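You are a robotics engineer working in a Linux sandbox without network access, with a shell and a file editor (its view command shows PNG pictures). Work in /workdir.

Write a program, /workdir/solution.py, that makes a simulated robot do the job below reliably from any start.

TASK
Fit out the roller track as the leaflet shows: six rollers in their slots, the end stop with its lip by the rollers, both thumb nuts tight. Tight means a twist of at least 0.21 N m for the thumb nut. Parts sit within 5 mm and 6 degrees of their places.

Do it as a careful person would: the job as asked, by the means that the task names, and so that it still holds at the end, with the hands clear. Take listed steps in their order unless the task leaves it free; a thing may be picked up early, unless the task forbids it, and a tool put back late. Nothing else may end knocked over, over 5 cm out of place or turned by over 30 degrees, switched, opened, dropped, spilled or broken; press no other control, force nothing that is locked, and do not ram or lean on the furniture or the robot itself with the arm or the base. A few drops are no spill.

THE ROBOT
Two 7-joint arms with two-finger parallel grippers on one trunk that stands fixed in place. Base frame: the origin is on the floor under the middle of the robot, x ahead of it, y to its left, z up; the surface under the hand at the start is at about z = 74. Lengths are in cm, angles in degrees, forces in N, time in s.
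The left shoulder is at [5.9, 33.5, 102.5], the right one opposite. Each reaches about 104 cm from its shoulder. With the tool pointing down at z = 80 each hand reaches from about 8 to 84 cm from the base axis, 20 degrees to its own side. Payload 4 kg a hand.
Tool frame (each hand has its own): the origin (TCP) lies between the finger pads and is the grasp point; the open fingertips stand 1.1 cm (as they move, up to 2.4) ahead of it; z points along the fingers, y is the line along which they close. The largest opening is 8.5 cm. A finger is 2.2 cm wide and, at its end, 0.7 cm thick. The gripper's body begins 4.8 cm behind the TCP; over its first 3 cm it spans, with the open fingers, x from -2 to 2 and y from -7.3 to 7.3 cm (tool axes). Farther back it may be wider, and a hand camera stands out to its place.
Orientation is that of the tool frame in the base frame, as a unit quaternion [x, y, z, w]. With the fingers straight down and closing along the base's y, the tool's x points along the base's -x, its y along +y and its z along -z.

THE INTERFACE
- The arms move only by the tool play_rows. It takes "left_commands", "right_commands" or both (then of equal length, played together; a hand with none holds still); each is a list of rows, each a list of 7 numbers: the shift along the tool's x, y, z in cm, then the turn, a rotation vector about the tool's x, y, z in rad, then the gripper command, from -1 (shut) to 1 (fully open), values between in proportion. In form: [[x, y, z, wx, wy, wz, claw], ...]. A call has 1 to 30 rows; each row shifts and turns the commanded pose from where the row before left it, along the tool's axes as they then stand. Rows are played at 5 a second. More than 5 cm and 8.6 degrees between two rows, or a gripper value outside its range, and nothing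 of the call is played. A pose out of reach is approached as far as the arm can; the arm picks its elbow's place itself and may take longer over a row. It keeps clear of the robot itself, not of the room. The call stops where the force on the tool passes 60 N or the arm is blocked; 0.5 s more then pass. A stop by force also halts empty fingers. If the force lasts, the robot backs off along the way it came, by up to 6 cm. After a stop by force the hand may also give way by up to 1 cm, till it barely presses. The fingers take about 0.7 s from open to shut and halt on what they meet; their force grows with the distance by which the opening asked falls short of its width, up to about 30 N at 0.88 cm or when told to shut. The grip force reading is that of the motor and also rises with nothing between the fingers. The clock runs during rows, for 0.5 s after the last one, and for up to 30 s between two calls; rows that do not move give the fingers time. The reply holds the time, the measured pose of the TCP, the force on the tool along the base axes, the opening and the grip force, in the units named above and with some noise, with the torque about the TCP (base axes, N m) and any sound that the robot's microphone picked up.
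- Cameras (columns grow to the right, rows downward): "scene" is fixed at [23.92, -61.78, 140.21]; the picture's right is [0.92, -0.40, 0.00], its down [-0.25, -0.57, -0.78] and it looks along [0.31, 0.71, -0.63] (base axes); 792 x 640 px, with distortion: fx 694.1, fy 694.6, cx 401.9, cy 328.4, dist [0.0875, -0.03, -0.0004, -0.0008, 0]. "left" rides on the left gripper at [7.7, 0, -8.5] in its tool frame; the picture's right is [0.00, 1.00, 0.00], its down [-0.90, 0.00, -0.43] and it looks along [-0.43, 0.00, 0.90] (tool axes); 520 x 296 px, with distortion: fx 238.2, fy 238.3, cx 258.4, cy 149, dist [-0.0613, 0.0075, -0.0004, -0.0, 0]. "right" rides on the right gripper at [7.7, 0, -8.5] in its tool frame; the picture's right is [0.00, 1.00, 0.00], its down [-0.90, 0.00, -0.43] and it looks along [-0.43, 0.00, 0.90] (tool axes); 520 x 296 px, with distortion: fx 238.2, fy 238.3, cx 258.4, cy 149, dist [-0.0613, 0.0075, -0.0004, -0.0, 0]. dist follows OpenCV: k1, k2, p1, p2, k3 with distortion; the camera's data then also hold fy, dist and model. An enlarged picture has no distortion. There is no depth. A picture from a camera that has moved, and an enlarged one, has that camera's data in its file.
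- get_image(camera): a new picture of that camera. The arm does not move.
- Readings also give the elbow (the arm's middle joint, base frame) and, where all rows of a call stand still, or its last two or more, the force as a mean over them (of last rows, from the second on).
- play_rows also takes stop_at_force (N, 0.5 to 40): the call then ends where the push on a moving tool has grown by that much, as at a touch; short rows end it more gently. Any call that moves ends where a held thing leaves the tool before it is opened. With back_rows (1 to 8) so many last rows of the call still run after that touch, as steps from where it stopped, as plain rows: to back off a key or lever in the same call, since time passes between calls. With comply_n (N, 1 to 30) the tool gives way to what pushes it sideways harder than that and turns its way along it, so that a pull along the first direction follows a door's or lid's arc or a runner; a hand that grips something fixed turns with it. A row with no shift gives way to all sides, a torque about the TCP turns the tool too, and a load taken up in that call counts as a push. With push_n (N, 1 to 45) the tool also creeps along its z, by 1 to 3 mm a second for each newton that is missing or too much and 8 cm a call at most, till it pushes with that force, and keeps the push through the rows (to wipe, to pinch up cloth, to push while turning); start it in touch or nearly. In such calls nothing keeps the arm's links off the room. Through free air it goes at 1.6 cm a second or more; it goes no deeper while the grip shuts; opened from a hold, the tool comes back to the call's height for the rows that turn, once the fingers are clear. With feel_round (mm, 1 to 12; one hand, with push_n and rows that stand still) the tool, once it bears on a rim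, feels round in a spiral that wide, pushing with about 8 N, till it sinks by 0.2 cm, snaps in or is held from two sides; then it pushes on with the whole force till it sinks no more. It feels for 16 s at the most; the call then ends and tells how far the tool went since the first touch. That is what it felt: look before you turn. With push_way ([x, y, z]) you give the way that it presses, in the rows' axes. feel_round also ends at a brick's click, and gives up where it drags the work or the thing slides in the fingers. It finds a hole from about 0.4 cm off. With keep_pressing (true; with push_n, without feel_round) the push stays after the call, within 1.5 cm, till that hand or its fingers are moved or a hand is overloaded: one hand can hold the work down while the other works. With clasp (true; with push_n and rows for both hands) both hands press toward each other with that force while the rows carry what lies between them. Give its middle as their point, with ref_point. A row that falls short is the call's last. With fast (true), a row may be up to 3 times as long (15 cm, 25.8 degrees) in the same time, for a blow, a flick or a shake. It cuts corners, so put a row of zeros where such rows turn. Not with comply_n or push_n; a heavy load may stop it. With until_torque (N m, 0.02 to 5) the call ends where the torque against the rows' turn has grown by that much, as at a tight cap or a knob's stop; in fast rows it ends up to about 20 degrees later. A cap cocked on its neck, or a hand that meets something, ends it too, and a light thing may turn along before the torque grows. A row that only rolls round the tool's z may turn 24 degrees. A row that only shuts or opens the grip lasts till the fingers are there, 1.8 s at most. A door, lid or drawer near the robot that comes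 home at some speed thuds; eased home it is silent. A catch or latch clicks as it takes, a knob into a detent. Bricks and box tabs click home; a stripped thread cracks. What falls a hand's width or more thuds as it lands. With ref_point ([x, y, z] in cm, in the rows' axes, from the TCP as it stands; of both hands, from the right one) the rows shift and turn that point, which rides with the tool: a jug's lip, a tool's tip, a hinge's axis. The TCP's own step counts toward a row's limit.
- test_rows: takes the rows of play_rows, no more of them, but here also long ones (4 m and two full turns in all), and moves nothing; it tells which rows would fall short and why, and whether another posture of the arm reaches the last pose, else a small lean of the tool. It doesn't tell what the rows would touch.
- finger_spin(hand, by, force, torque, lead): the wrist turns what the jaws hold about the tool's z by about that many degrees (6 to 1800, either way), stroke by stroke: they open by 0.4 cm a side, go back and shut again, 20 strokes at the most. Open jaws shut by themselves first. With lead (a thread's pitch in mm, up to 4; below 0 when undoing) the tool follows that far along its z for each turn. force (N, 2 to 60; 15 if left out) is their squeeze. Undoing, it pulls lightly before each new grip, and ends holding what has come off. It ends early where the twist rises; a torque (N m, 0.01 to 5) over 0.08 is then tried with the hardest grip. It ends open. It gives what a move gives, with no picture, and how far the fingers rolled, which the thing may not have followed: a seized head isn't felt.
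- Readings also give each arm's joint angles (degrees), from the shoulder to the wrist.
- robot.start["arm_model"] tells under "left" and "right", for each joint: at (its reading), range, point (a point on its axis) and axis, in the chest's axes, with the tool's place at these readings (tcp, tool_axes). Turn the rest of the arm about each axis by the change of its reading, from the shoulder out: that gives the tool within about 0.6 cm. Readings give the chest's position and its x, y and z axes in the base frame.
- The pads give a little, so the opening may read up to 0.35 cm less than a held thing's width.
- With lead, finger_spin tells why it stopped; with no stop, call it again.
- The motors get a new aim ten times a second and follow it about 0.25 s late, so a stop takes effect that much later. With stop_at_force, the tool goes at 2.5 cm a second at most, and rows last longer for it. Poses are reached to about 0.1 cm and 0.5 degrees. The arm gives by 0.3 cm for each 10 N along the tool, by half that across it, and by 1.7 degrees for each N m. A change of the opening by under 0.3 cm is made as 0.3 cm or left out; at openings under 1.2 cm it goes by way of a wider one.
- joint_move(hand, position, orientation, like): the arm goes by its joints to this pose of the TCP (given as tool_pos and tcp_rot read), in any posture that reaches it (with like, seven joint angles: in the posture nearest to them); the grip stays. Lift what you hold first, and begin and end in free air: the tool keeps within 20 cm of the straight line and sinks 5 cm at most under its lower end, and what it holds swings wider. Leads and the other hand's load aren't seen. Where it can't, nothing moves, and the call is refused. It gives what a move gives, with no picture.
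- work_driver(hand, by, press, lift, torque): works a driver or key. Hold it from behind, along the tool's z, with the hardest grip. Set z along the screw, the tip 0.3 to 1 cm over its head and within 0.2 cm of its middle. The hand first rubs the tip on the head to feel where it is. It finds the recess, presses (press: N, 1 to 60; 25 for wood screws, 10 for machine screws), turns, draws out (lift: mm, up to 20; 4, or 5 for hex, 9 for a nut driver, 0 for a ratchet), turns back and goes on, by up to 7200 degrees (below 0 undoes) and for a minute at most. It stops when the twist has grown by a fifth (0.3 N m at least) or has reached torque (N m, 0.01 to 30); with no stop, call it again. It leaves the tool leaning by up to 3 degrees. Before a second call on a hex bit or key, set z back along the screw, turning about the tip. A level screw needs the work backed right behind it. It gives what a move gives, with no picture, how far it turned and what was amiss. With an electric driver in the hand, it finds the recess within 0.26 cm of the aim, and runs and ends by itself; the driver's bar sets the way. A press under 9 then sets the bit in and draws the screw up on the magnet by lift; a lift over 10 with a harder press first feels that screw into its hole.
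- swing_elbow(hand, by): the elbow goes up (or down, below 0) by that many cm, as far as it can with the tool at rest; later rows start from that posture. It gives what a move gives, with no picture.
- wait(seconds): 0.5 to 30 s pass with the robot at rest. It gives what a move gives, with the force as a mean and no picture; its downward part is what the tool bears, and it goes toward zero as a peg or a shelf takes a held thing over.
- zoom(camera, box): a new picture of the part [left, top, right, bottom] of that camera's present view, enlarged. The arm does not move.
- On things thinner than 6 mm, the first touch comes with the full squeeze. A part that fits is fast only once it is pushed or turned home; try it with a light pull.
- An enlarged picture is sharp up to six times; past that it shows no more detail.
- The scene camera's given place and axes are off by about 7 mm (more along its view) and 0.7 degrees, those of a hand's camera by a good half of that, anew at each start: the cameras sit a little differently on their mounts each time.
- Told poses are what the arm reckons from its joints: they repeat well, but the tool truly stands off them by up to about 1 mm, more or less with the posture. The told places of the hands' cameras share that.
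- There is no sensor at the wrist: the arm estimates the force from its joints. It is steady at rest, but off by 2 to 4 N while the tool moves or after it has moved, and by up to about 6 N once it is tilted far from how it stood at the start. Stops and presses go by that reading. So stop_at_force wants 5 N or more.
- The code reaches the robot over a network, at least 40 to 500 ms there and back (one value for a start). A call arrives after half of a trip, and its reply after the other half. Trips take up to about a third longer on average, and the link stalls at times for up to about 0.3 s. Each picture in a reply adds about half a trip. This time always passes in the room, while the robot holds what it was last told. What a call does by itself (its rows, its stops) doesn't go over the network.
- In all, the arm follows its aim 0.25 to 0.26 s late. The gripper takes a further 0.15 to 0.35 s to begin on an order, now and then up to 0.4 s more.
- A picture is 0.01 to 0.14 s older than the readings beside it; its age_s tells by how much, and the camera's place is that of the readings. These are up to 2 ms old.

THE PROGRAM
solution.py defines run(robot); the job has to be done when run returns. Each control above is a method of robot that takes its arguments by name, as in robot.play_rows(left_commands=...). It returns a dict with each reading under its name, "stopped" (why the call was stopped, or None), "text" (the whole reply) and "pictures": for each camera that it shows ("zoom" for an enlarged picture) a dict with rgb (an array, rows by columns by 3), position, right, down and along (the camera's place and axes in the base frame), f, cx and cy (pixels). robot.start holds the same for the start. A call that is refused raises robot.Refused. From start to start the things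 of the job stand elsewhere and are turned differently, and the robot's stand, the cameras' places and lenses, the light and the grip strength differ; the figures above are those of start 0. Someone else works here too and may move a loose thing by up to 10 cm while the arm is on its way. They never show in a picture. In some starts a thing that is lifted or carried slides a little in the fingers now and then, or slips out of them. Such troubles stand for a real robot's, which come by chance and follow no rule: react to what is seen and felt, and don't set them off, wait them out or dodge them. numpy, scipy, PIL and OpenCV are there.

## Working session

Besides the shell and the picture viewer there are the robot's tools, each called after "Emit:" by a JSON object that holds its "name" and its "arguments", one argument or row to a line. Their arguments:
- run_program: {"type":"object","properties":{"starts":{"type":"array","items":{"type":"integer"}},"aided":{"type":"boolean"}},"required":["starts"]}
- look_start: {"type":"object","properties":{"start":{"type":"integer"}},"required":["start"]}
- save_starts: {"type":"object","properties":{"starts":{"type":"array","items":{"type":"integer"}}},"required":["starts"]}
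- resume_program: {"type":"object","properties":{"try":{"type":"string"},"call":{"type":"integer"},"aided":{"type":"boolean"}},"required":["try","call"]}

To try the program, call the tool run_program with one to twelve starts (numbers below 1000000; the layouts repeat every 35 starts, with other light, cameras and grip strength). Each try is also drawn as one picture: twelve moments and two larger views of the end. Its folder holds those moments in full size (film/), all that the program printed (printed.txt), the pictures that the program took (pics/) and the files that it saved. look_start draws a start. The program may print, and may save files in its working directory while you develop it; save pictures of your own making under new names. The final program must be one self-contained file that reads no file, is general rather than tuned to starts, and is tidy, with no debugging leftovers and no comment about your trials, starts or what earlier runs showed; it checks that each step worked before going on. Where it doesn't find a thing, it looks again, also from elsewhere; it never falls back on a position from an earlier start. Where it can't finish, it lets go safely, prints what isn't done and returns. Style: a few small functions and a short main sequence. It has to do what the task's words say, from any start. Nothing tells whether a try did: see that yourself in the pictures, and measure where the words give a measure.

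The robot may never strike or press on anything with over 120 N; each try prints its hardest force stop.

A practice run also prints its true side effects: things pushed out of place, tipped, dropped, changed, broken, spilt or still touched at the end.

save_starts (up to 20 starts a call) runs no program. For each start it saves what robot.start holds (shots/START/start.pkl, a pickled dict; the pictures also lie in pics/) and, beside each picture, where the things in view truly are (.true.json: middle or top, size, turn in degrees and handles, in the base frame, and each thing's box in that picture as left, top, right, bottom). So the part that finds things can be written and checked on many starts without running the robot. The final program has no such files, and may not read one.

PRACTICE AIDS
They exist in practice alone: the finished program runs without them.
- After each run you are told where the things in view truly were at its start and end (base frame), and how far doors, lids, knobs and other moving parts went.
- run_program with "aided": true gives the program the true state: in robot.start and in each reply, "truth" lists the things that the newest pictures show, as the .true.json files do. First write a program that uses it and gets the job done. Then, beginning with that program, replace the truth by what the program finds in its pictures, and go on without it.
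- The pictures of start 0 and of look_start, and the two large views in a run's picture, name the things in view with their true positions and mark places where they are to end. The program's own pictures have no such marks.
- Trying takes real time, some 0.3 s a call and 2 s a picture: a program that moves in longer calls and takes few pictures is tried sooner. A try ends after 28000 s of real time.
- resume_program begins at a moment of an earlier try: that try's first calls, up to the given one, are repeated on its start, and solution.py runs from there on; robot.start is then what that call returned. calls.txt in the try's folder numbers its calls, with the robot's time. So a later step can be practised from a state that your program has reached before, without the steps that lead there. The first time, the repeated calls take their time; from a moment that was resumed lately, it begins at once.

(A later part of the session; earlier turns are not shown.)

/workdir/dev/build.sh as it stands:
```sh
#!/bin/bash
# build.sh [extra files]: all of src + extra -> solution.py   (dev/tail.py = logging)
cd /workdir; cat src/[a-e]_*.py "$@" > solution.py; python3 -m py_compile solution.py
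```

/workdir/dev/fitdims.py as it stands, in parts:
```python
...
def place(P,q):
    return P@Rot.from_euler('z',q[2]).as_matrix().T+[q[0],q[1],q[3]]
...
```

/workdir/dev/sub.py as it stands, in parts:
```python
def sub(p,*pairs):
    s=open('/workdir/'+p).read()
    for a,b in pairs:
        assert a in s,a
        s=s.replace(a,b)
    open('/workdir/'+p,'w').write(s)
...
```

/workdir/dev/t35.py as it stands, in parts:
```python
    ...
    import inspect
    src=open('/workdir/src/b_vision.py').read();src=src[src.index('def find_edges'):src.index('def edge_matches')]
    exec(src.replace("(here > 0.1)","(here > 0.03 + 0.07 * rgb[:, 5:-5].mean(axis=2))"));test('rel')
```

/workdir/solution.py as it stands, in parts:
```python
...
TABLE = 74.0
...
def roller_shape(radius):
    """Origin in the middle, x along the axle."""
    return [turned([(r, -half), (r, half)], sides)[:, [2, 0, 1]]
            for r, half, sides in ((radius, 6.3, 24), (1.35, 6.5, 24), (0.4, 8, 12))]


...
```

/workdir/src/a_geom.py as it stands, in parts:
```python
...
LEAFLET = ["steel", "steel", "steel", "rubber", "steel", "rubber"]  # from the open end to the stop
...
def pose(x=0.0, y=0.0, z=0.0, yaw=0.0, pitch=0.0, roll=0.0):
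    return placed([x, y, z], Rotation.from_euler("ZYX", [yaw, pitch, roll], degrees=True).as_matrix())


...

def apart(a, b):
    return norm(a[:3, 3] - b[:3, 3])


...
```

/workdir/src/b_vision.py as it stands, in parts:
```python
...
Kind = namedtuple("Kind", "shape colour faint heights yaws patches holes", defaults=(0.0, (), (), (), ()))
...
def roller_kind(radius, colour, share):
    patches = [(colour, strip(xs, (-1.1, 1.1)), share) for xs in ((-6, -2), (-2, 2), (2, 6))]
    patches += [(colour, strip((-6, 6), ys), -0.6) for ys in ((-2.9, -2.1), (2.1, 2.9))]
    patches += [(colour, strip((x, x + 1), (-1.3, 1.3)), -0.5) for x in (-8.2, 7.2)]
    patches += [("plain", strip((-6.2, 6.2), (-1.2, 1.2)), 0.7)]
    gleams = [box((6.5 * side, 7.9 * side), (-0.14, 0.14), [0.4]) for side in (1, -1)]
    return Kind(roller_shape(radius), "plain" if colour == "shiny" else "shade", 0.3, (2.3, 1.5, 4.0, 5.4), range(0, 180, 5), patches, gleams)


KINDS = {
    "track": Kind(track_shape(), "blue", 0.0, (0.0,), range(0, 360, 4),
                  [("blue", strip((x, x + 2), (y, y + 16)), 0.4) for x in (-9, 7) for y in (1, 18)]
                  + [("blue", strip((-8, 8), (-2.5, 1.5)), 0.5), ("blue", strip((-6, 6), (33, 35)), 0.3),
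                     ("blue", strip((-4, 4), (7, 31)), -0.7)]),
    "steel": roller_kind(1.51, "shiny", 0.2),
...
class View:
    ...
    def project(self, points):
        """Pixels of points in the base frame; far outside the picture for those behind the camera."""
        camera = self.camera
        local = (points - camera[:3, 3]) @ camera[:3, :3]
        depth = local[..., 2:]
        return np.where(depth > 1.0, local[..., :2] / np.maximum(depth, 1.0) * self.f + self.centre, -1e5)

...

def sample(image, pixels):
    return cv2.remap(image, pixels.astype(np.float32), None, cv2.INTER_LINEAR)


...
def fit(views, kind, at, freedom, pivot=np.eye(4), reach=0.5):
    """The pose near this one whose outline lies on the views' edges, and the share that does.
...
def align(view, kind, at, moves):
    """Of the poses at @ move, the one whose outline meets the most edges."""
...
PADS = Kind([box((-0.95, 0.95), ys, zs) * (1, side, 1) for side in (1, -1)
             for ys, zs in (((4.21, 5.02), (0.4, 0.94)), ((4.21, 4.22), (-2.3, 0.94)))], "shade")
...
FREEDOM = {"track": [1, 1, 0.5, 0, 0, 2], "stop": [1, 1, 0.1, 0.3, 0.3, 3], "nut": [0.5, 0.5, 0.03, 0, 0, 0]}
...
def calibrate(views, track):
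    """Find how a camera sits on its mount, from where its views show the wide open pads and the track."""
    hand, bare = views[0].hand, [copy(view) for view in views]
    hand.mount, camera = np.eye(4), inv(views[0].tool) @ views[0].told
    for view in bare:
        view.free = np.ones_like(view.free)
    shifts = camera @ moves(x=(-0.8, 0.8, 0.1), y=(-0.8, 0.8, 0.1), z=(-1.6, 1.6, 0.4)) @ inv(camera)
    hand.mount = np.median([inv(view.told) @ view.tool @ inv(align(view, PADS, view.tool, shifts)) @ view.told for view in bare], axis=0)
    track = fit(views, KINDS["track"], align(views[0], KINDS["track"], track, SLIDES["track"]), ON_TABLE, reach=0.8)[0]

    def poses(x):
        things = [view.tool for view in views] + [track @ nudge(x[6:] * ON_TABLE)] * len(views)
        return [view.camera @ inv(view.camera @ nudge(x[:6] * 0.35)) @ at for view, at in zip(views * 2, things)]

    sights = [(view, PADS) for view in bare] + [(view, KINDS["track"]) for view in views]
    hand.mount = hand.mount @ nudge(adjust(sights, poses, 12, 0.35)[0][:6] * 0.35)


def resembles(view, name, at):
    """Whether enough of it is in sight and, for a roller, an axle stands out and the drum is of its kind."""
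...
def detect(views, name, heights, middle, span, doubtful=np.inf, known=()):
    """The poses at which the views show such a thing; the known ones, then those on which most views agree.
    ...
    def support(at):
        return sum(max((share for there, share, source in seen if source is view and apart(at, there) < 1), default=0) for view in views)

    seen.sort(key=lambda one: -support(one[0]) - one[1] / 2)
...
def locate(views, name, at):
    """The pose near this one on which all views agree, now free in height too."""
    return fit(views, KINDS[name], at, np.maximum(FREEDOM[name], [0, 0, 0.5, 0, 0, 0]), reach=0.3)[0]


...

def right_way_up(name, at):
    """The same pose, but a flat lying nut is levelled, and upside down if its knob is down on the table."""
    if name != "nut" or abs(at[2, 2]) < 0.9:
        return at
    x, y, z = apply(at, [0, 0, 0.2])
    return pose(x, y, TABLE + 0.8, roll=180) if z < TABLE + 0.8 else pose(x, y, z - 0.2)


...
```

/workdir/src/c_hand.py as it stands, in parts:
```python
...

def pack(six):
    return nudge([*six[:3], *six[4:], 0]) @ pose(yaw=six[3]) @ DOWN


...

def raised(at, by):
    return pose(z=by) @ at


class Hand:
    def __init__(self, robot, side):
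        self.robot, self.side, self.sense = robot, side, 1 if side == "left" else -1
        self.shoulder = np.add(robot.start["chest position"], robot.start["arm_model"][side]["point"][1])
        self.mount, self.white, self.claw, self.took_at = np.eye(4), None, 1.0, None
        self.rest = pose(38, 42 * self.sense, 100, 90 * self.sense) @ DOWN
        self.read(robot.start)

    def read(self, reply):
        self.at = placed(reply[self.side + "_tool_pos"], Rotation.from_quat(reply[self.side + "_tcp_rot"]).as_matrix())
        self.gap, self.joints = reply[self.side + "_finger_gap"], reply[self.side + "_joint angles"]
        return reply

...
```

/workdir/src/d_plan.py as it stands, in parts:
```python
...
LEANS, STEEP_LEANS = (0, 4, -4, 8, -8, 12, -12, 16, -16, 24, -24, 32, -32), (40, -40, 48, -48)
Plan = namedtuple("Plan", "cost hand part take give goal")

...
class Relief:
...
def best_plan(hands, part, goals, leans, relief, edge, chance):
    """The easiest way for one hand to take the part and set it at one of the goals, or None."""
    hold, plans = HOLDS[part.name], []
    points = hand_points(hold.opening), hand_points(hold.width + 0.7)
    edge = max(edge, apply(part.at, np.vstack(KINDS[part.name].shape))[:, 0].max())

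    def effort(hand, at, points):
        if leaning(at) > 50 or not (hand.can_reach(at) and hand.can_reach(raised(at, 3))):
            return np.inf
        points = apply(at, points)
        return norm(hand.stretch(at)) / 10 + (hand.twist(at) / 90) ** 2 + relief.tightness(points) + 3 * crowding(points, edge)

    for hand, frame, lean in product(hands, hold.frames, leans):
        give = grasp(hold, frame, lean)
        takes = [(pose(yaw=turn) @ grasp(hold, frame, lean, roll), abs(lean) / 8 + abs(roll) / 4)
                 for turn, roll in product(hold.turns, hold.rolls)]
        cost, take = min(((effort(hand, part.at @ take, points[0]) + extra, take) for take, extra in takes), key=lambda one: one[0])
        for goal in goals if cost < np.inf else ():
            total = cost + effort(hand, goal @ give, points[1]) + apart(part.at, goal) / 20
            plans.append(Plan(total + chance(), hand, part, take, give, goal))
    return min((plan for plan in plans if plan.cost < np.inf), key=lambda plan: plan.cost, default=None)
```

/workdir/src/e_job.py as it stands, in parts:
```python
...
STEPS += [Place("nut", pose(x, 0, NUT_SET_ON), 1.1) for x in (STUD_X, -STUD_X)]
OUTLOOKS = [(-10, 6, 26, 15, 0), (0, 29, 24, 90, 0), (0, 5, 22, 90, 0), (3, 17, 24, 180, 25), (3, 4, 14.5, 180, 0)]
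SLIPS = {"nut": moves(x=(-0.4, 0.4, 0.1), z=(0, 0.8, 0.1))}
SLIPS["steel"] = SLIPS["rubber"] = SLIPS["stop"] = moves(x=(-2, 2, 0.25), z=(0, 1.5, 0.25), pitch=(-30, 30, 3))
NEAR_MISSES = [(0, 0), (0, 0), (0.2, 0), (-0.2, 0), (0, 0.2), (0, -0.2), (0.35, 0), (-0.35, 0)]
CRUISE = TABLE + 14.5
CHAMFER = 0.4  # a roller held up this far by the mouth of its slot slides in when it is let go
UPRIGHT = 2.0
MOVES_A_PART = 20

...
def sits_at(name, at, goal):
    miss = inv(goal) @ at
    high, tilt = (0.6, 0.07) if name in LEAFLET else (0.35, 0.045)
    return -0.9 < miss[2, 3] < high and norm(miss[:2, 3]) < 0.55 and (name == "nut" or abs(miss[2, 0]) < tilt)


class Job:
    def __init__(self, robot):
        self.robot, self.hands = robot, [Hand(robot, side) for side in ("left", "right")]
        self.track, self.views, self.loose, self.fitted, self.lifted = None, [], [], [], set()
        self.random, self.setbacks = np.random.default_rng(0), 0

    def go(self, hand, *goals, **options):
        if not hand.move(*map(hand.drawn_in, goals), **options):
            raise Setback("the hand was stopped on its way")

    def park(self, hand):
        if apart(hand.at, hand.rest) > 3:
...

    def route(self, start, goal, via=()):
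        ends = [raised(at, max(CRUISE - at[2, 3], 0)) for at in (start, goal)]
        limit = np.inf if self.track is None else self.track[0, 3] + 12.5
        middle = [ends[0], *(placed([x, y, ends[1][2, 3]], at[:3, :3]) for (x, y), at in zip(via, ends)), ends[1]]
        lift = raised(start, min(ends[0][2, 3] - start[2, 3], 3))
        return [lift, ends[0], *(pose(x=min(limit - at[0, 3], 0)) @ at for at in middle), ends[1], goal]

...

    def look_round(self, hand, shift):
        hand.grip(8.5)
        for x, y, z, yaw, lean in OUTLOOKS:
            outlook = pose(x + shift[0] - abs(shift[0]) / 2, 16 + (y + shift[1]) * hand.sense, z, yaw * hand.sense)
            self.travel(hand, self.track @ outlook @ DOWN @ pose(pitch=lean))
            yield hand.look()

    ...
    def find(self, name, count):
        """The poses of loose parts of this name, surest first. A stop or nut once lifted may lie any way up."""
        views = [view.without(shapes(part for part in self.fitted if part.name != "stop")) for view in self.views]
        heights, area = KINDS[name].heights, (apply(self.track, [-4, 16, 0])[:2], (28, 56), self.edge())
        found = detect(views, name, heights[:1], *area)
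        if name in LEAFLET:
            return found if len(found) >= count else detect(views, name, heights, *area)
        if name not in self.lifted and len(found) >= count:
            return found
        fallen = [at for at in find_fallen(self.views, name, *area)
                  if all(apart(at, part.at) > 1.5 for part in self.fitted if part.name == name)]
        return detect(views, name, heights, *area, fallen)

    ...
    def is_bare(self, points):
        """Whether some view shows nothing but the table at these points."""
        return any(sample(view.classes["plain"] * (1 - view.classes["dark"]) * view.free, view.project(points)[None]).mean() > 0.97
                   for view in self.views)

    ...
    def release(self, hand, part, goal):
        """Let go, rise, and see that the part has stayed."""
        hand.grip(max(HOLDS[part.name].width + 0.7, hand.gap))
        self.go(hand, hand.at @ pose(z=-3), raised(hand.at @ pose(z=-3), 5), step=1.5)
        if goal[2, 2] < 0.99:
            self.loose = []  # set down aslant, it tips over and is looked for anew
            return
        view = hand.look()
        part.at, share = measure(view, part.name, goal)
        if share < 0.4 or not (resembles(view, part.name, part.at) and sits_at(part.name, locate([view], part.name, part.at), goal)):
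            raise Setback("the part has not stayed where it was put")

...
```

```bash
cd /workdir; cat dev/resume.py; cat dev/sub.py; cat dev/chaos.py dev/e_drop3.py; grep -n "survey\|SETBACK\|PLAN\|LANDED\|DROP" runs/041_start223/log.txt | cut -c1-200 | head -20; grep -n "survey\|SETBACK\|PLAN\|LANDED\|DROP" runs/041_start222/log.txt | cut -c1-200 | head -20
```

```text
"""resume.py RUN NFITTED [extra.py]: solution.py that goes on with a job calibrated as in RUN"""
import sys,pickle,glob,subprocess
d=pickle.load(open(glob.glob(f'/workdir/runs/{sys.argv[1]}*/log.pkl')[0],'rb'))['hands']
code=f'''
_H={ {k:[x.tolist() for x in v] for k,v in d.items()} }
_init0 = Job.__init__
def _init(j, robot):
    _init0(j, robot)
    for h in j.hands:
        h.mount, h.white, j.track = (np.array(x) for x in _H[h.side]); h.white = h.white.astype(np.float32)
        h.claw = -1.0 if robot.start[h.side + '_finger_force'] > 10 else min(h.gap / 4.25 - 1, 1.0); h.took_at = h.at
    j.views = [None]; j.lifted = set(KINDS)
    j.fitted = [Part(p.name, raised(j.track @ p.at, -.7 * (p.name == 'nut'))) for p in STEPS[:{sys.argv[2]}]]
Job.__init__ = _init
def run(robot):
    job = Job(robot)
    try:
        for place in STEPS[len(job.fitted):][:COUNT]: job.fit_part(place)
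    except Setback as why: print('Not done', why)
COUNT = 9
'''
open('/workdir/dev/_r.py','w').write(code)
subprocess.run(['/workdir/dev/build.sh','dev/_r.py',*sys.argv[3:],'dev/tail.py'])
def sub(p,*pairs):
    s=open('/workdir/'+p).read()
    for a,b in pairs:
        assert a in s,a
        s=s.replace(a,b)
    open('/workdir/'+p,'w').write(s)
def between(p,a,b,new):
    s=open('/workdir/'+p).read();i=s.index(a);j=s.index(b,i) if b else len(s)
    open('/workdir/'+p,'w').write(s[:i]+new+s[j:])

# ---- dev: deliberate drops in the carry (own gripper opens), to study landings and the recovery
DROPS = dict(stop=0, nut=0)
_rng = np.random.default_rng(int(__import__('time').time() * 1000) % 100000)
_armed = [None]
_play0 = Hand.play
def _play(hand, rows, **options):
    if _armed[0] and hand.claw == -1 and len(rows) >= 8 and not options:
        name, _armed[0] = _armed[0], None
        k = int(_rng.integers(2, min(len(rows) - 3, 14)))
        wide = (HOLDS[name].width + 1.2) / 4.25 - 1
        _play0(hand, rows[:k] + [r[:6] + [wide] for r in rows[k:k + 4]])
        reply = dict(_play0(hand, [[0] * 6 + [-1]] * 3)); reply['stopped'] = 'dropped'
        LOG.say('DROP', name, 'row', k, 'of', len(rows), 'hand', apply(inv(_jobs[0].track), hand.at[:3, 3]))
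        return reply
    return _play0(hand, rows, **options)
Hand.play = _play
_set_down0 = Job.set_down
def _set_down(job, plan, place):
    if DROPS.get(plan.part.name, 0) > 0 and place:
        DROPS[plan.part.name] -= 1; _armed[0] = plan.part.name
    try: return _set_down0(job, plan, place)
    finally: _armed[0] = None
Job.set_down = _set_down
def truths(job, name, since):
    found = {}
    for p in LOG.pics:
        for t in p['truth'] or []:
            if p['n'] > since and _NAMES.get(t['name']) == name: found[tuple(np.round(t['centre']))] = t
    return list(found.values())
DROPS.update(steel=0, rubber=0)
_which = int(_rng.integers(0, 6))
_fit_part0 = Job.fit_part
def _fit_part(job, place):
    if len(job.fitted) == _which: DROPS[place.name] = 1
    if len(job.fitted) >= 6: raise Setback('dev end')
    return _fit_part0(job, place)
Job.fit_part = _fit_part
_LIMIT = 200
17:[27] survey track [ 65.03 -18.92  74.    -0.06   0.     0.  ] mounts [ 0.44 -0.34  0.3  -0.51] [ 0.15 -0.24  0.42  0.08] cpu 66
19:[27] PLAN nut right aside cost 12.6 take [  67.   -4.   77. -150.   -0.    0.] give [  51.  -19.   77. -165.   -0.    0.]
42:[47] PLAN steel left final cost 13.7 take [  65.   37.   78. -142.   -0.    0.] give [ 65.  13.  80. 180.   0.   0.]
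66:[68] PLAN steel left final cost 14.6 take [  73.   28.   78. -142.   -0.    0.] give [ 65.   8.  80. 180.   0.   0.]
89:[88] PLAN steel right final cost 14.2 take [ 57. -34.  78. 173.  -0.  -0.] give [ 65.   3.  80. 180.   0.   0.]
101:[98] DROP steel row 9 of 17 hand [-0.93 18.09 14.69]
102:[98] SETBACK in travel the hand was stopped on its way
103:[98] SETBACK in set_down the hand was stopped on its way
120:[124] survey track [ 65.03 -18.92  74.    -0.06   0.     0.  ] mounts [ 0.44 -0.34  0.3  -0.51] [ 0.15 -0.24  0.42  0.08] cpu 135
122:[124] PLAN steel right final cost 14.3 take [  64.  -10.   78. -151.    4.   -7.] give [ 65.   3.  80. 180.  -0.  -8.]
126:[127] SETBACK in pick the part is not where it was
142:[152] survey track [ 65.03 -18.92  74.    -0.06   0.     0.  ] mounts [ 0.44 -0.34  0.3  -0.51] [ 0.15 -0.24  0.42  0.08] cpu 201
144:[152] PLAN steel right final cost 14.9 take [  64.  -10.   78. -133.    0.   -0.] give [ 65.   3.  80. 180.   0.   0.]
148:[155] SETBACK in pick the part is not where it was
164:[180] survey track [ 65.03 -18.92  74.    -0.06   0.     0.  ] mounts [ 0.44 -0.34  0.3  -0.51] [ 0.15 -0.24  0.42  0.08] cpu 262
166:[180] PLAN steel right final cost 14.5 take [  64.  -10.   78. -133.    3.   -3.] give [ 65.   3.  80. 180.  -0.  -4.]
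170:[183] SETBACK in pick the part is not where it was
186:[208] survey track [ 65.03 -18.92  74.    -0.06   0.     0.  ] mounts [ 0.44 -0.34  0.3  -0.51] [ 0.15 -0.24  0.42  0.08] cpu 327
188:[208] PLAN steel right final cost 15.0 take [  64.  -10.   78. -149.    6.  -10.] give [ 65.   3.  80. 180.  -0. -12.]
192:[211] SETBACK in pick the part is not where it was
17:[27] survey track [ 60.   -13.9   74.     0.06   0.     0.  ] mounts [-0.03  0.44  0.6  -0.24] [-0.32 -0.21  0.07  0.22] cpu 66
19:[27] PLAN nut right aside cost 11.4 take [  59.   -5.   77. -135.   -0.    0.] give [  45.  -17.   77. -150.   -0.    0.]
42:[47] PLAN steel left final cost 11.0 take [  50.   27.   78. -162.   -0.    0.] give [  60.   18.   80. -180.   -0.    0.]
66:[68] PLAN steel left final cost 11.5 take [  46.   39.   78. -162.    0.   -0.] give [  60.   13.   80. -180.   -0.    0.]
89:[88] PLAN steel right final cost 14.3 take [  59.  -28.   78. -148.    0.   -0.] give [  60.    8.   80. -180.   -0.    0.]
112:[108] PLAN steel right final cost 13.7 take [  62.  -33.   78. -148.    0.   -0.] give [  60.   -2.   80. -180.   -0.    0.]
135:[128] PLAN rubber left final cost 12.8 take [  48.   33.   78. -162.   -0.    0.] give [  60.    3.   80. -180.   -0.    0.]
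147:[138] DROP rubber row 8 of 16 hand [-1.42 20.08 14.45]
148:[138] SETBACK in travel the hand was stopped on its way
149:[138] SETBACK in set_down the hand was stopped on its way
165:[163] survey track [ 60.   -13.9   74.     0.06   0.     0.  ] mounts [-0.03  0.44  0.6  -0.24] [-0.32 -0.21  0.07  0.22] cpu 122
167:[163] SETBACK in next_move no such part is in sight and within reach
182:[187] survey track [ 60.   -13.9   74.     0.06   0.     0.  ] mounts [-0.03  0.44  0.6  -0.24] [-0.32 -0.21  0.07  0.22] cpu 238
184:[187] SETBACK in next_move no such part is in sight and within reach
199:[211] survey track [ 60.   -13.9   74.     0.06   0.     0.  ] mounts [-0.03  0.44  0.6  -0.24] [-0.32 -0.21  0.07  0.22] cpu 279
201:[211] SETBACK in next_move no such part is in sight and within reach
216:[235] survey track [ 60.   -13.9   74.     0.06   0.     0.  ] mounts [-0.03  0.44  0.6  -0.24] [-0.32 -0.21  0.07  0.22] cpu 396
218:[235] SETBACK in next_move no such part is in sight and within reach
233:[259] survey track [ 60.   -13.9   74.     0.06   0.     0.  ] mounts [-0.03  0.44  0.6  -0.24] [-0.32 -0.21  0.07  0.22] cpu 437
235:[259] SETBACK in next_move no such part is in sight and within reach
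```

```bash
cd /workdir; cp -r src dev/src_v2; python3 - <<'EOF'
exec(open('dev/sub.py').read())
sub('src/b_vision.py',('''def right_way_up(name, at):''','''def fit_fallen_roller(views, name, at):
    """The pose near this one, level or with one end propped up, that fits the views best."""
    tries = [(at, fit(views, KINDS[name], at, FREEDOM[name])[1] + 0.1)]
    for pitch in (0, 17, -17):
        near = fit(views, KINDS[name], raised(at, 1) @ pose(pitch=pitch), [1, 1, 1, 0, 10, 10], reach=1.2)[0]
        tries.append(fit(views, KINDS[name], near, [0.5, 0.5, 0.5, 0, 5, 5]))
    return max(tries, key=lambda one: one[1])[0]


def right_way_up(name, at):'''))
sub('src/c_hand.py',('''def raised(at, by):
    return pose(z=by) @ at


''',''))
sub('src/a_geom.py',('''def apart(a, b):''','''def raised(at, by):
    return pose(z=by) @ at


def apart(a, b):'''))
sub('src/e_job.py',('''surest first. A stop or nut once lifted may lie any way up."""''','''surest first. Once one has been lifted, it may lie any way up."""'''),
('''        found = detect(views, name, heights[:1], *area)
        if name in LEAFLET:
            return found if len(found) >= count else detect(views, name, heights, *area)
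        if name not in self.lifted and len(found) >= count:
            return found
''','''        if name not in self.lifted and len(found := detect(views, name, heights[:1], *area)) >= count:
            return found
        if name in LEAFLET:
            return [fit_fallen_roller(views, name, at) for at in detect(views, name, heights, *area)]
'''))
EOF
export OMP_NUM_THREADS=1; (python3 dev/t65.py 041_start223 124:2 > dev/o1.txt & python3 dev/t65.py 041_start222 163:4 > dev/o2.txt; wait); cat dev/o1.txt dev/o2.txt; (python3 dev/t65.py 041_start225 124:3 > dev/o1.txt & python3 dev/t65.py 040_start210 27:0 > dev/o2.txt; wait); cat dev/o1.txt dev/o2.txt
```

```text
124 true steel [-0.8  9.2  3.2] t106 steel [ 0.  31.9  4. ] t90 steel [ -9.  -21.3   2.3] t90 rubber [ 3.8 51.4  2.3] t90 steel [ 0.  26.9  4. ] t90 rubber [-7.5 -9.   2.3] t90 stop [15.4 26.3  2.5] t0 nut [14.8  3.7  0.8] t0 nut [-14.4   0.1   0.8] t0
     steel [ -9.  -21.4   2.3 172.4   0.1  -0. ]
     steel [-0.8  9.1  3.1 36.1 16.2  1.9]
     rubber [ -7.4  -9.    2.3 172.9   0.1  -0. ]
     rubber [ 3.8 51.4  2.3 38.3  0.1 -0. ]
     stop [15.6 26.3 -0.1 87.8  0.5  0. ]
     nut [14.8  3.6  0.8  0.1  0.   0. ]
     nut [-14.4   0.    0.7   0.1   0.    0. ]
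     PLAN steel [-1.  9.  3.] right aside cost 13.4 take [  65.  -10.   79. -144.   -6.   11.] give [ 45. -10.  77. -90.   4.  -0.] 227s
163 true rubber [-4.4 29.2  6.3] t95 rubber [-4.6 -8.3  2.3] t90 stop [16.9 31.   2.5] t0 nut [-14.4  -3.    0.8] t0 nut [14.6 11.8  0.8] t0
     rubber [-4.7 -8.4  2.2 31.8 -0.1 -0. ]
     rubber [  -4.4   29.2    6.3 -178.    -4.4   -0.7]
     stop [16.9 30.9  0.1 92.   0.8  0. ]
     nut [14.6 11.7  0.8 -0.1  0.   0. ]
     nut [-14.4  -3.1   0.8  -0.1   0.    0. ]
     NOPLAN no such part is in sight and within reach
124 true steel [ 0.1 21.7  4. ] t90 steel [ 0.  26.7  4. ] t90 steel [-0.5  6.2  3.3] t107 rubber [-3.8 51.3  2.3] t90 steel [ 0.1 31.7  4. ] t90 rubber [-4.8 -8.2  2.3] t90 stop [14.5 33.   2.5] t0 nut [15.1 15.4  0.8] t0 nut [14.7  7.9  0.8] t0
     steel [-0.5  6.2  3.2 26.2 16.9  1.6]
     rubber [ -4.6  -8.5   1.5 164.3   0.1  -0. ]
     rubber [-3.9 51.4  2.3  7.2 -0.  -0. ]
     stop [ 14.6  33.1  -0.  -78.3   0.   -0. ]
     nut [15.1 15.4  0.8  0.   0.   0. ]
     nut [14.8  7.9  0.8  0.   0.   0. ]
     PLAN steel [-1.  6.  3.] left final cost 13.6 take [  60.    3.   79. -154.   -6.   16.] give [ 60.   8.  80. 180.   0.   0.] 203s
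27 true steel [ -4.8 -14.4   2.3] t90 steel [ 0.2 54.3  2.3] t90 steel [ -4.4 -20.6   2.3] t90 rubber [-2.  48.5  2.3] t90 steel [-4.2 42.7  2.3] t90 rubber [-5.2 -8.2  2.3] t90 stop [15.1 25.5  2.5] t0 nut [-2.  20.7  0.8] t0 nut [12.  -7.5  0.8] t0
     steel [ -4.7 -15.    1.5   3.4   0.   -0. ]
     steel [  -4.4  -20.5    2.3 -176.8   -0.    -0. ]
     steel [ -4.2  42.7   2.3 158.9   0.6   0. ]
     steel [  0.1  54.9   1.5 159.1  -0.    0. ]
     rubber [-5.  -8.6  1.5  3.1 -0.   0. ]
     rubber [ -1.7  49.4   1.5 159.5  -0.    0. ]
     stop [ 15.1  25.7  -0.1 102.3   0.6  -0. ]
     nut [11.9 -7.5  0.8 -0.1  0.   0. ]
     nut [-2.  20.7  0.8 -0.1  0.   0. ]
     PLAN nut [-2. 21.  1.] left aside cost 12.0 take [ 58.  12.  77. 150.   0.   0.] give [ 46.  -3.  77. 135.   0.   0.] 208s
```

```bash
cd /workdir; python3 - <<'EOF'
exec(open('dev/sub.py').read())
sub('src/e_job.py',
('''        if name not in self.lifted and len(found := detect(views, name, heights[:1], *area)) >= count:
            return found
        if name in LEAFLET:
            return [fit_fallen_roller(views, name, at) for at in detect(views, name, heights, *area)]
''','''        found = detect(views, name, heights[:1], *area)
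        if name not in self.lifted and len(found) >= count:
            return found
        if name in LEAFLET:
            found = found if len(found) >= count else detect(views, name, heights, *area)
            return [fit_fallen_roller(views, name, at) for at in found]
'''))
EOF
echo "COUNT = 2" > dev/_c.py; python3 dev/resume.py 041_start223 2 dev/_c.py; sed -n 95,102p runs/041_start223/calls.txt | cut -c1-160
export OMP_NUM_THREADS=1; (python3 dev/t65.py 041_start225 124:3 > dev/o1.txt & python3 dev/t65.py 040_start210 27:0 > dev/o2.txt; wait); cat dev/o1.txt dev/o2.txt
```

```text
95 209.9 s play_rows
96 211.4 s play_rows
97 214.7 s play_rows
98 216.6 s play_rows
99 217.6 s play_rows
100 219.1 s play_rows
101 221.0 s play_rows
102 225.6 s play_rows
124 true steel [ 0.1 21.7  4. ] t90 steel [ 0.  26.7  4. ] t90 steel [-0.5  6.2  3.3] t107 rubber [-3.8 51.3  2.3] t90 steel [ 0.1 31.7  4. ] t90 rubber [-4.8 -8.2  2.3] t90 stop [14.5 33.   2.5] t0 nut [15.1 15.4  0.8] t0 nut [14.7  7.9  0.8] t0
     steel [-0.5  6.2  3.2 26.2 16.9  1.6]
     rubber [ -4.8  -8.1   2.3 164.3   0.   -0. ]
     rubber [-3.9 51.4  2.3  7.2 -0.  -0. ]
     stop [ 14.6  33.1  -0.  -78.3   0.1  -0. ]
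     nut [15.1 15.4  0.8  0.   0.   0. ]
     nut [14.8  7.9  0.8  0.   0.   0. ]
     PLAN steel [-1.  6.  3.] left final cost 13.6 take [  60.    3.   79. -154.   -6.   16.] give [ 60.   8.  80. 180.   0.   0.] 94s
27 true steel [ -4.8 -14.4   2.3] t90 steel [ 0.2 54.3  2.3] t90 steel [ -4.4 -20.6   2.3] t90 rubber [-2.  48.5  2.3] t90 steel [-4.2 42.7  2.3] t90 rubber [-5.2 -8.2  2.3] t90 stop [15.1 25.5  2.5] t0 nut [-2.  20.7  0.8] t0 nut [12.  -7.5  0.8] t0
     steel [  -4.7  -14.3    2.3 -176.7   -0.    -0. ]
     steel [  -4.4  -20.5    2.3 -176.8   -0.    -0. ]
     steel [ -4.2  42.7   2.3 159.3  -0.    0. ]
     steel [  0.2  54.4   2.3 159.3  -0.   -0. ]
     rubber [-5.2 -8.1  2.3  2.9  0.   0. ]
     rubber [ -1.9  48.7   2.3 159.5  -0.    0. ]
     stop [ 15.1  25.7  -0.1 102.3   0.6   0. ]
     nut [11.9 -7.5  0.8 -0.1  0.   0. ]
     nut [-2.  20.7  0.8 -0.1  0.   0. ]
     PLAN nut [-2. 21.  1.] left aside cost 12.0 take [ 58.  12.  77. 150.   0.   0.] give [ 46.  -3.  77. 135.   0.   0.] 79s
```

Emit:
{"name": "resume_program", "arguments": {
  "try": "041_start223",
  "call": 98,
  "aided": true
}}

```text
start 223: the program ran to its end; ended at 396 s after 82 calls; force stops 0; side effects: none; picture: runs/042_start223/film.png
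truly, at the start (base frame, cm): steel roller middle [56.8, -34.0, 76.3], turned 83.0 degrees; steel roller middle [65.0, 37.4, 76.3], turned 128.0 degrees; steel roller middle [56.0, -40.2, 76.3], turned 83.0 degrees; rubber roller middle [68.9, 32.5, 76.3], turned 128.0 degrees; steel roller middle [72.7, 27.6, 76.3], turned 128.0 degrees; rubber roller middle [57.5, -27.9, 76.3], turned 83.0 degrees; end stop middle [80.5, 7.4, 76.5], turned -2.0 degrees; thumb nut middle [79.8, -15.2, 74.8], turned 79.0 degrees; thumb nut middle [66.6, -4.1, 74.8], turned 160.0 degrees; roller board middle [68.9, 32.5, 74.6], turned -52.0 degrees; roller board middle [56.8, -34.0, 74.6], turned -97.0 degrees; address label middle [59.5, 52.5, 81.5], turned -90.0 degrees; label feeder middle [63.6, 52.5, 77.7], turned -90.0 degrees
truly, at the end (base frame, cm): steel roller middle [65.0, 3.0, 78.0], turned 90.0 degrees; steel roller middle [65.1, 13.0, 78.0], turned 90.0 degrees; steel roller middle [65.0, -7.0, 78.0], turned 90.0 degrees; rubber roller middle [68.9, 32.5, 76.3], turned 128.0 degrees; steel roller middle [65.1, 8.0, 78.0], turned 90.0 degrees; rubber roller middle [57.5, -27.9, 76.3], turned 83.0 degrees; end stop middle [80.5, 7.4, 76.5], turned -2.0 degrees; thumb nut middle [79.8, -15.2, 74.8], turned 79.0 degrees; thumb nut middle [50.6, -18.8, 74.8], turned 145.0 degrees; roller track leaflet middle [95.4, -7.4, 87.3], turned -87.0 degrees; address label middle [59.5, 52.5, 81.5], turned -90.0 degrees; roller board middle [56.8, -34.0, 74.6], turned -97.0 degrees; teal mailer right inner wall middle [42.3, 59.2, 74.1], turned to 0.0 degrees (shut 90.0, open 0.0); teal mailer right wall top middle [42.3, 62.4, 74.1], turned to 0.0 degrees (shut 90.0, open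 0.0); teal mailer right outer wall middle [42.3, 65.7, 74.1], turned to -0.0 degrees (shut 90.0, open 0.0); label feeder middle [63.6, 52.5, 77.7], turned -90.0 degrees
truly, parts that move: teal mailer right back ear turns from 90 (shut) to 0 (open) degrees: 0 at the start, 0 to 0 on the way, 0 at the end; teal mailer right inner wall turns from 90 (shut) to 0 (open) degrees: 0 at the start, 0 to 0 on the way, 0 at the end; teal mailer right wall top turns from 90 (shut) to 0 (open) degrees: 0 at the start, 0 to 0 on the way, 0 at the end; teal mailer right outer wall turns from 90 (shut) to 0 (open) degrees: -0 at the start, -0 to -0 on the way, -0 at the end
```

```bash
cd /workdir; dev/build.sh; python3 -m pyflakes solution.py 2>&1 | head; awk '{ if (length($0) > 130) print FILENAME": "FNR": "length($0) }' solution.py; python3 - <<'EOF'
import ast,re,collections
src=open('/workdir/solution.py').read()
t=ast.parse(src)
names=collections.Counter(re.findall(r'[A-Za-z_][A-Za-z_0-9]*',src))
defs=[]
for n in ast.walk(t):
    if isinstance(n,(ast.FunctionDef,ast.ClassDef)): defs.append(n.name)
    if isinstance(n,ast.Name) and isinstance(n.ctx,ast.Store): defs.append(n.id)
    if isinstance(n,ast.Attribute) and isinstance(n.ctx,ast.Store): defs.append(n.attr)
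    if isinstance(n,ast.alias): defs.append(n.asname or n.name)
    if isinstance(n,ast.arg): defs.append(n.arg)
print('once only:',sorted({d for d in defs if names[d]<2}))
print(sorted(((n.end_lineno-n.lineno+1,n.name) for n in ast.walk(t) if isinstance(n,ast.FunctionDef)),reverse=True)[:10])
EOF
grep -n "#" solution.py | cut -c1-170; grep -n "open(\|print(" solution.py
```

```text
python3.13: No module named pyflakes
solution.py: 133: 142
solution.py: 384: 137
solution.py: 430: 137
solution.py: 715: 132
solution.py: 838: 131
solution.py: 976: 133
once only: ['run']
[(26, 'search'), (24, 'adjust'), (23, 'pick'), (21, 'best_plan'), (20, 'detect'), (19, 'set_down'), (17, 'plan_aside'), (16, 'tighten'), (16, 'calibrate'), (16, '__init__')]
20:NUT_SET_ON, NUT_TIGHT, THREAD = 6.9, 6.2, 0.125  # heights of its middle, and the pitch
22:LEAFLET = ["steel", "steel", "steel", "rubber", "steel", "rubber"]  # from the open end to the stop
25:# ---------------------------------------------------------------- poses and shapes
111:# ---------------------------------------------------------------- seeing
113:# colour: the class of the outline's inside; faint: weight of an edge that parts no classes;
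114:# patches: (class, outline of the patch, share that must show it, or must not if below 0);
115:# holes: lighter spots within the outline
512:# ---------------------------------------------------------------- moving
516:FOLDED, REACH = 30.0, 72.3  # from the shoulder to the wrist, at the least and at the most
635:# ---------------------------------------------------------------- choosing a grip
637:# frames: where the pads may meet the part, with z against their way in; the later ones serve if it has fallen over;
638:# depth: how far the fingertips pass that; turns: yaws that leave the part the same;
639:# rolls: sideways slants that it gives way to as the fingers shut;
640:# slants: ways to set it aside, best first: level; so that it tips onto its foot; half righted; as it lies
722:# ---------------------------------------------------------------- the job
724:# at: the part's place in the track's frame; clear: from this far above, it touches nothing yet
735:CHAMFER = 0.4  # a roller held up this far by the mouth of its slot slides in when it is let go
972:            self.loose = []  # set down aslant, it tips over and is looked for anew
999:                final = False  # it is gripped anew for turning, as upright as the arm allows
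1018:                print(f"Looking again for the {place.name} step: {why}")
1030:        print(f"Not done ({why}):", ", ".join(place.name for place in STEPS[len(job.fitted):]))
```

```bash
cd /workdir; cp solution.py dev/pre_tidy.py; python3 - <<'EOF'
exec(open('dev/sub.py').read())
sub('src/b_vision.py',
('''    return Kind(roller_shape(radius), "plain" if colour == "shiny" else "shade", 0.3, (2.3, 1.5, 4.0, 5.4), range(0, 180, 5), patches, gleams)''',
'''    return Kind(roller_shape(radius), "plain" if colour == "shiny" else "shade", 0.3, (2.3, 1.5, 4.0, 5.4),
                range(0, 180, 5), patches, gleams)'''),
('''    hand.mount = np.median([inv(view.told) @ view.tool @ inv(align(view, PADS, view.tool, shifts)) @ view.told for view in bare], axis=0)''',
'''    hand.mount = np.median([inv(view.told) @ view.tool @ inv(align(view, PADS, view.tool, shifts)) @ view.told
                            for view in bare], axis=0)'''),
('''        return sum(max((share for there, share, source in seen if source is view and apart(at, there) < 1), default=0) for view in views)''',
'''        return sum(max((share for there, share, source in seen if source is view and apart(at, there) < 1), default=0)
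                   for view in views)'''),
('''# patches: (class,''','''# heights, yaws: how it may lie over the table;
# patches: (class,'''),
('''def sample(image, pixels):
''','''def sample(image, pixels):
    """The image's values at these pixels; 0 outside it."""
'''))
sub('src/c_hand.py',
('''class Hand:
''','''class Hand:
    """One arm with its gripper and camera, as last read."""

'''),
('''def pack(six):
''','''def pack(six):
    """The tool pose that unpack gives as these six numbers."""
'''))
sub('src/d_plan.py',
('''        cost, take = min(((effort(hand, part.at @ take, points[0]) + extra, take) for take, extra in takes), key=lambda one: one[0])''',
'''        cost, take = min(((effort(hand, part.at @ take, points[0]) + extra, take) for take, extra in takes),
                         key=lambda one: one[0])'''),
('''Plan = namedtuple(''','''# take, give: the tool's pose in the part's frame as it grips, and once the part is held
Plan = namedtuple('''))
sub('src/e_job.py',
('''        return any(sample(view.classes["plain"] * (1 - view.classes["dark"]) * view.free, view.project(points)[None]).mean() > 0.97
                   for view in self.views)''',
'''        return any(sample(view.classes["plain"] * (1 - view.classes["dark"]) * view.free,
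                          view.project(points)[None]).mean() > 0.97 for view in self.views)'''),
('''        if share < 0.4 or not (resembles(view, part.name, part.at) and sits_at(part.name, locate([view], part.name, part.at), goal)):''',
'''        if share < 0.4 or not (resembles(view, part.name, part.at)
                               and sits_at(part.name, locate([view], part.name, part.at), goal)):'''),
('''OUTLOOKS = [''','''# where the hands look from, about the middle of the track: x, y, z, yaw, lean
OUTLOOKS = ['''),
('''SLIPS = {"nut"''','''# how a part may shift between the pads
SLIPS = {"nut"'''),
('''CRUISE = TABLE + 14.5
''','''CRUISE = TABLE + 14.5  # at this height a carried part clears the work
'''),
('''UPRIGHT = 2.0
''','''UPRIGHT = 2.0  # with less lean than this the hand spins a nut in full strokes
'''),
('''class Job:
''','''class Job:
    """Where the track and the parts are, and the steps that bring each part to its place."""

'''),
('''    def route(self, start, goal, via=()):
''','''    def route(self, start, goal, via=()):
        """The poses that lead up, across and down to the goal."""
'''),
('''    def look_round(self, hand, shift):
''','''    def look_round(self, hand, shift):
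        """This hand's views from all outlooks, shifted by so much."""
'''))
EOF
dev/build.sh; python3 - <<'EOF'
import ast
def strip(p):
    t=ast.parse(open(p).read())
    for n in ast.walk(t):
        if isinstance(n,(ast.FunctionDef,ast.ClassDef,ast.Module)) and ast.get_docstring(n): n.body=n.body[1:]
    return ast.dump(t)
print(strip('/workdir/solution.py')==strip('/workdir/dev/pre_tidy.py'))
EOF
cp solution.py dev/clean_v2.py; md5sum solution.py; tail -20 solution.py
```

```text
True
cf31043b0b14e78d88abade043119a09  solution.py
                if self.bring(place):
                    return
            except (Setback, self.robot.Refused) as why:
                print(f"Looking again for the {place.name} step: {why}")
                self.setbacks, self.loose = self.setbacks + 1, []
        raise Setback("no try worked")


def run(robot):
    job = Job(robot)
    try:
        job.find_track()
        for place in STEPS:
            job.fit_part(place)
    except (Setback, robot.Refused) as why:
        print(f"Not done ({why}):", ", ".join(place.name for place in STEPS[len(job.fitted):]))
    with suppress(Setback, robot.Refused):
        job.let_go()
        for hand in job.hands:
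            job.park(hand)
```

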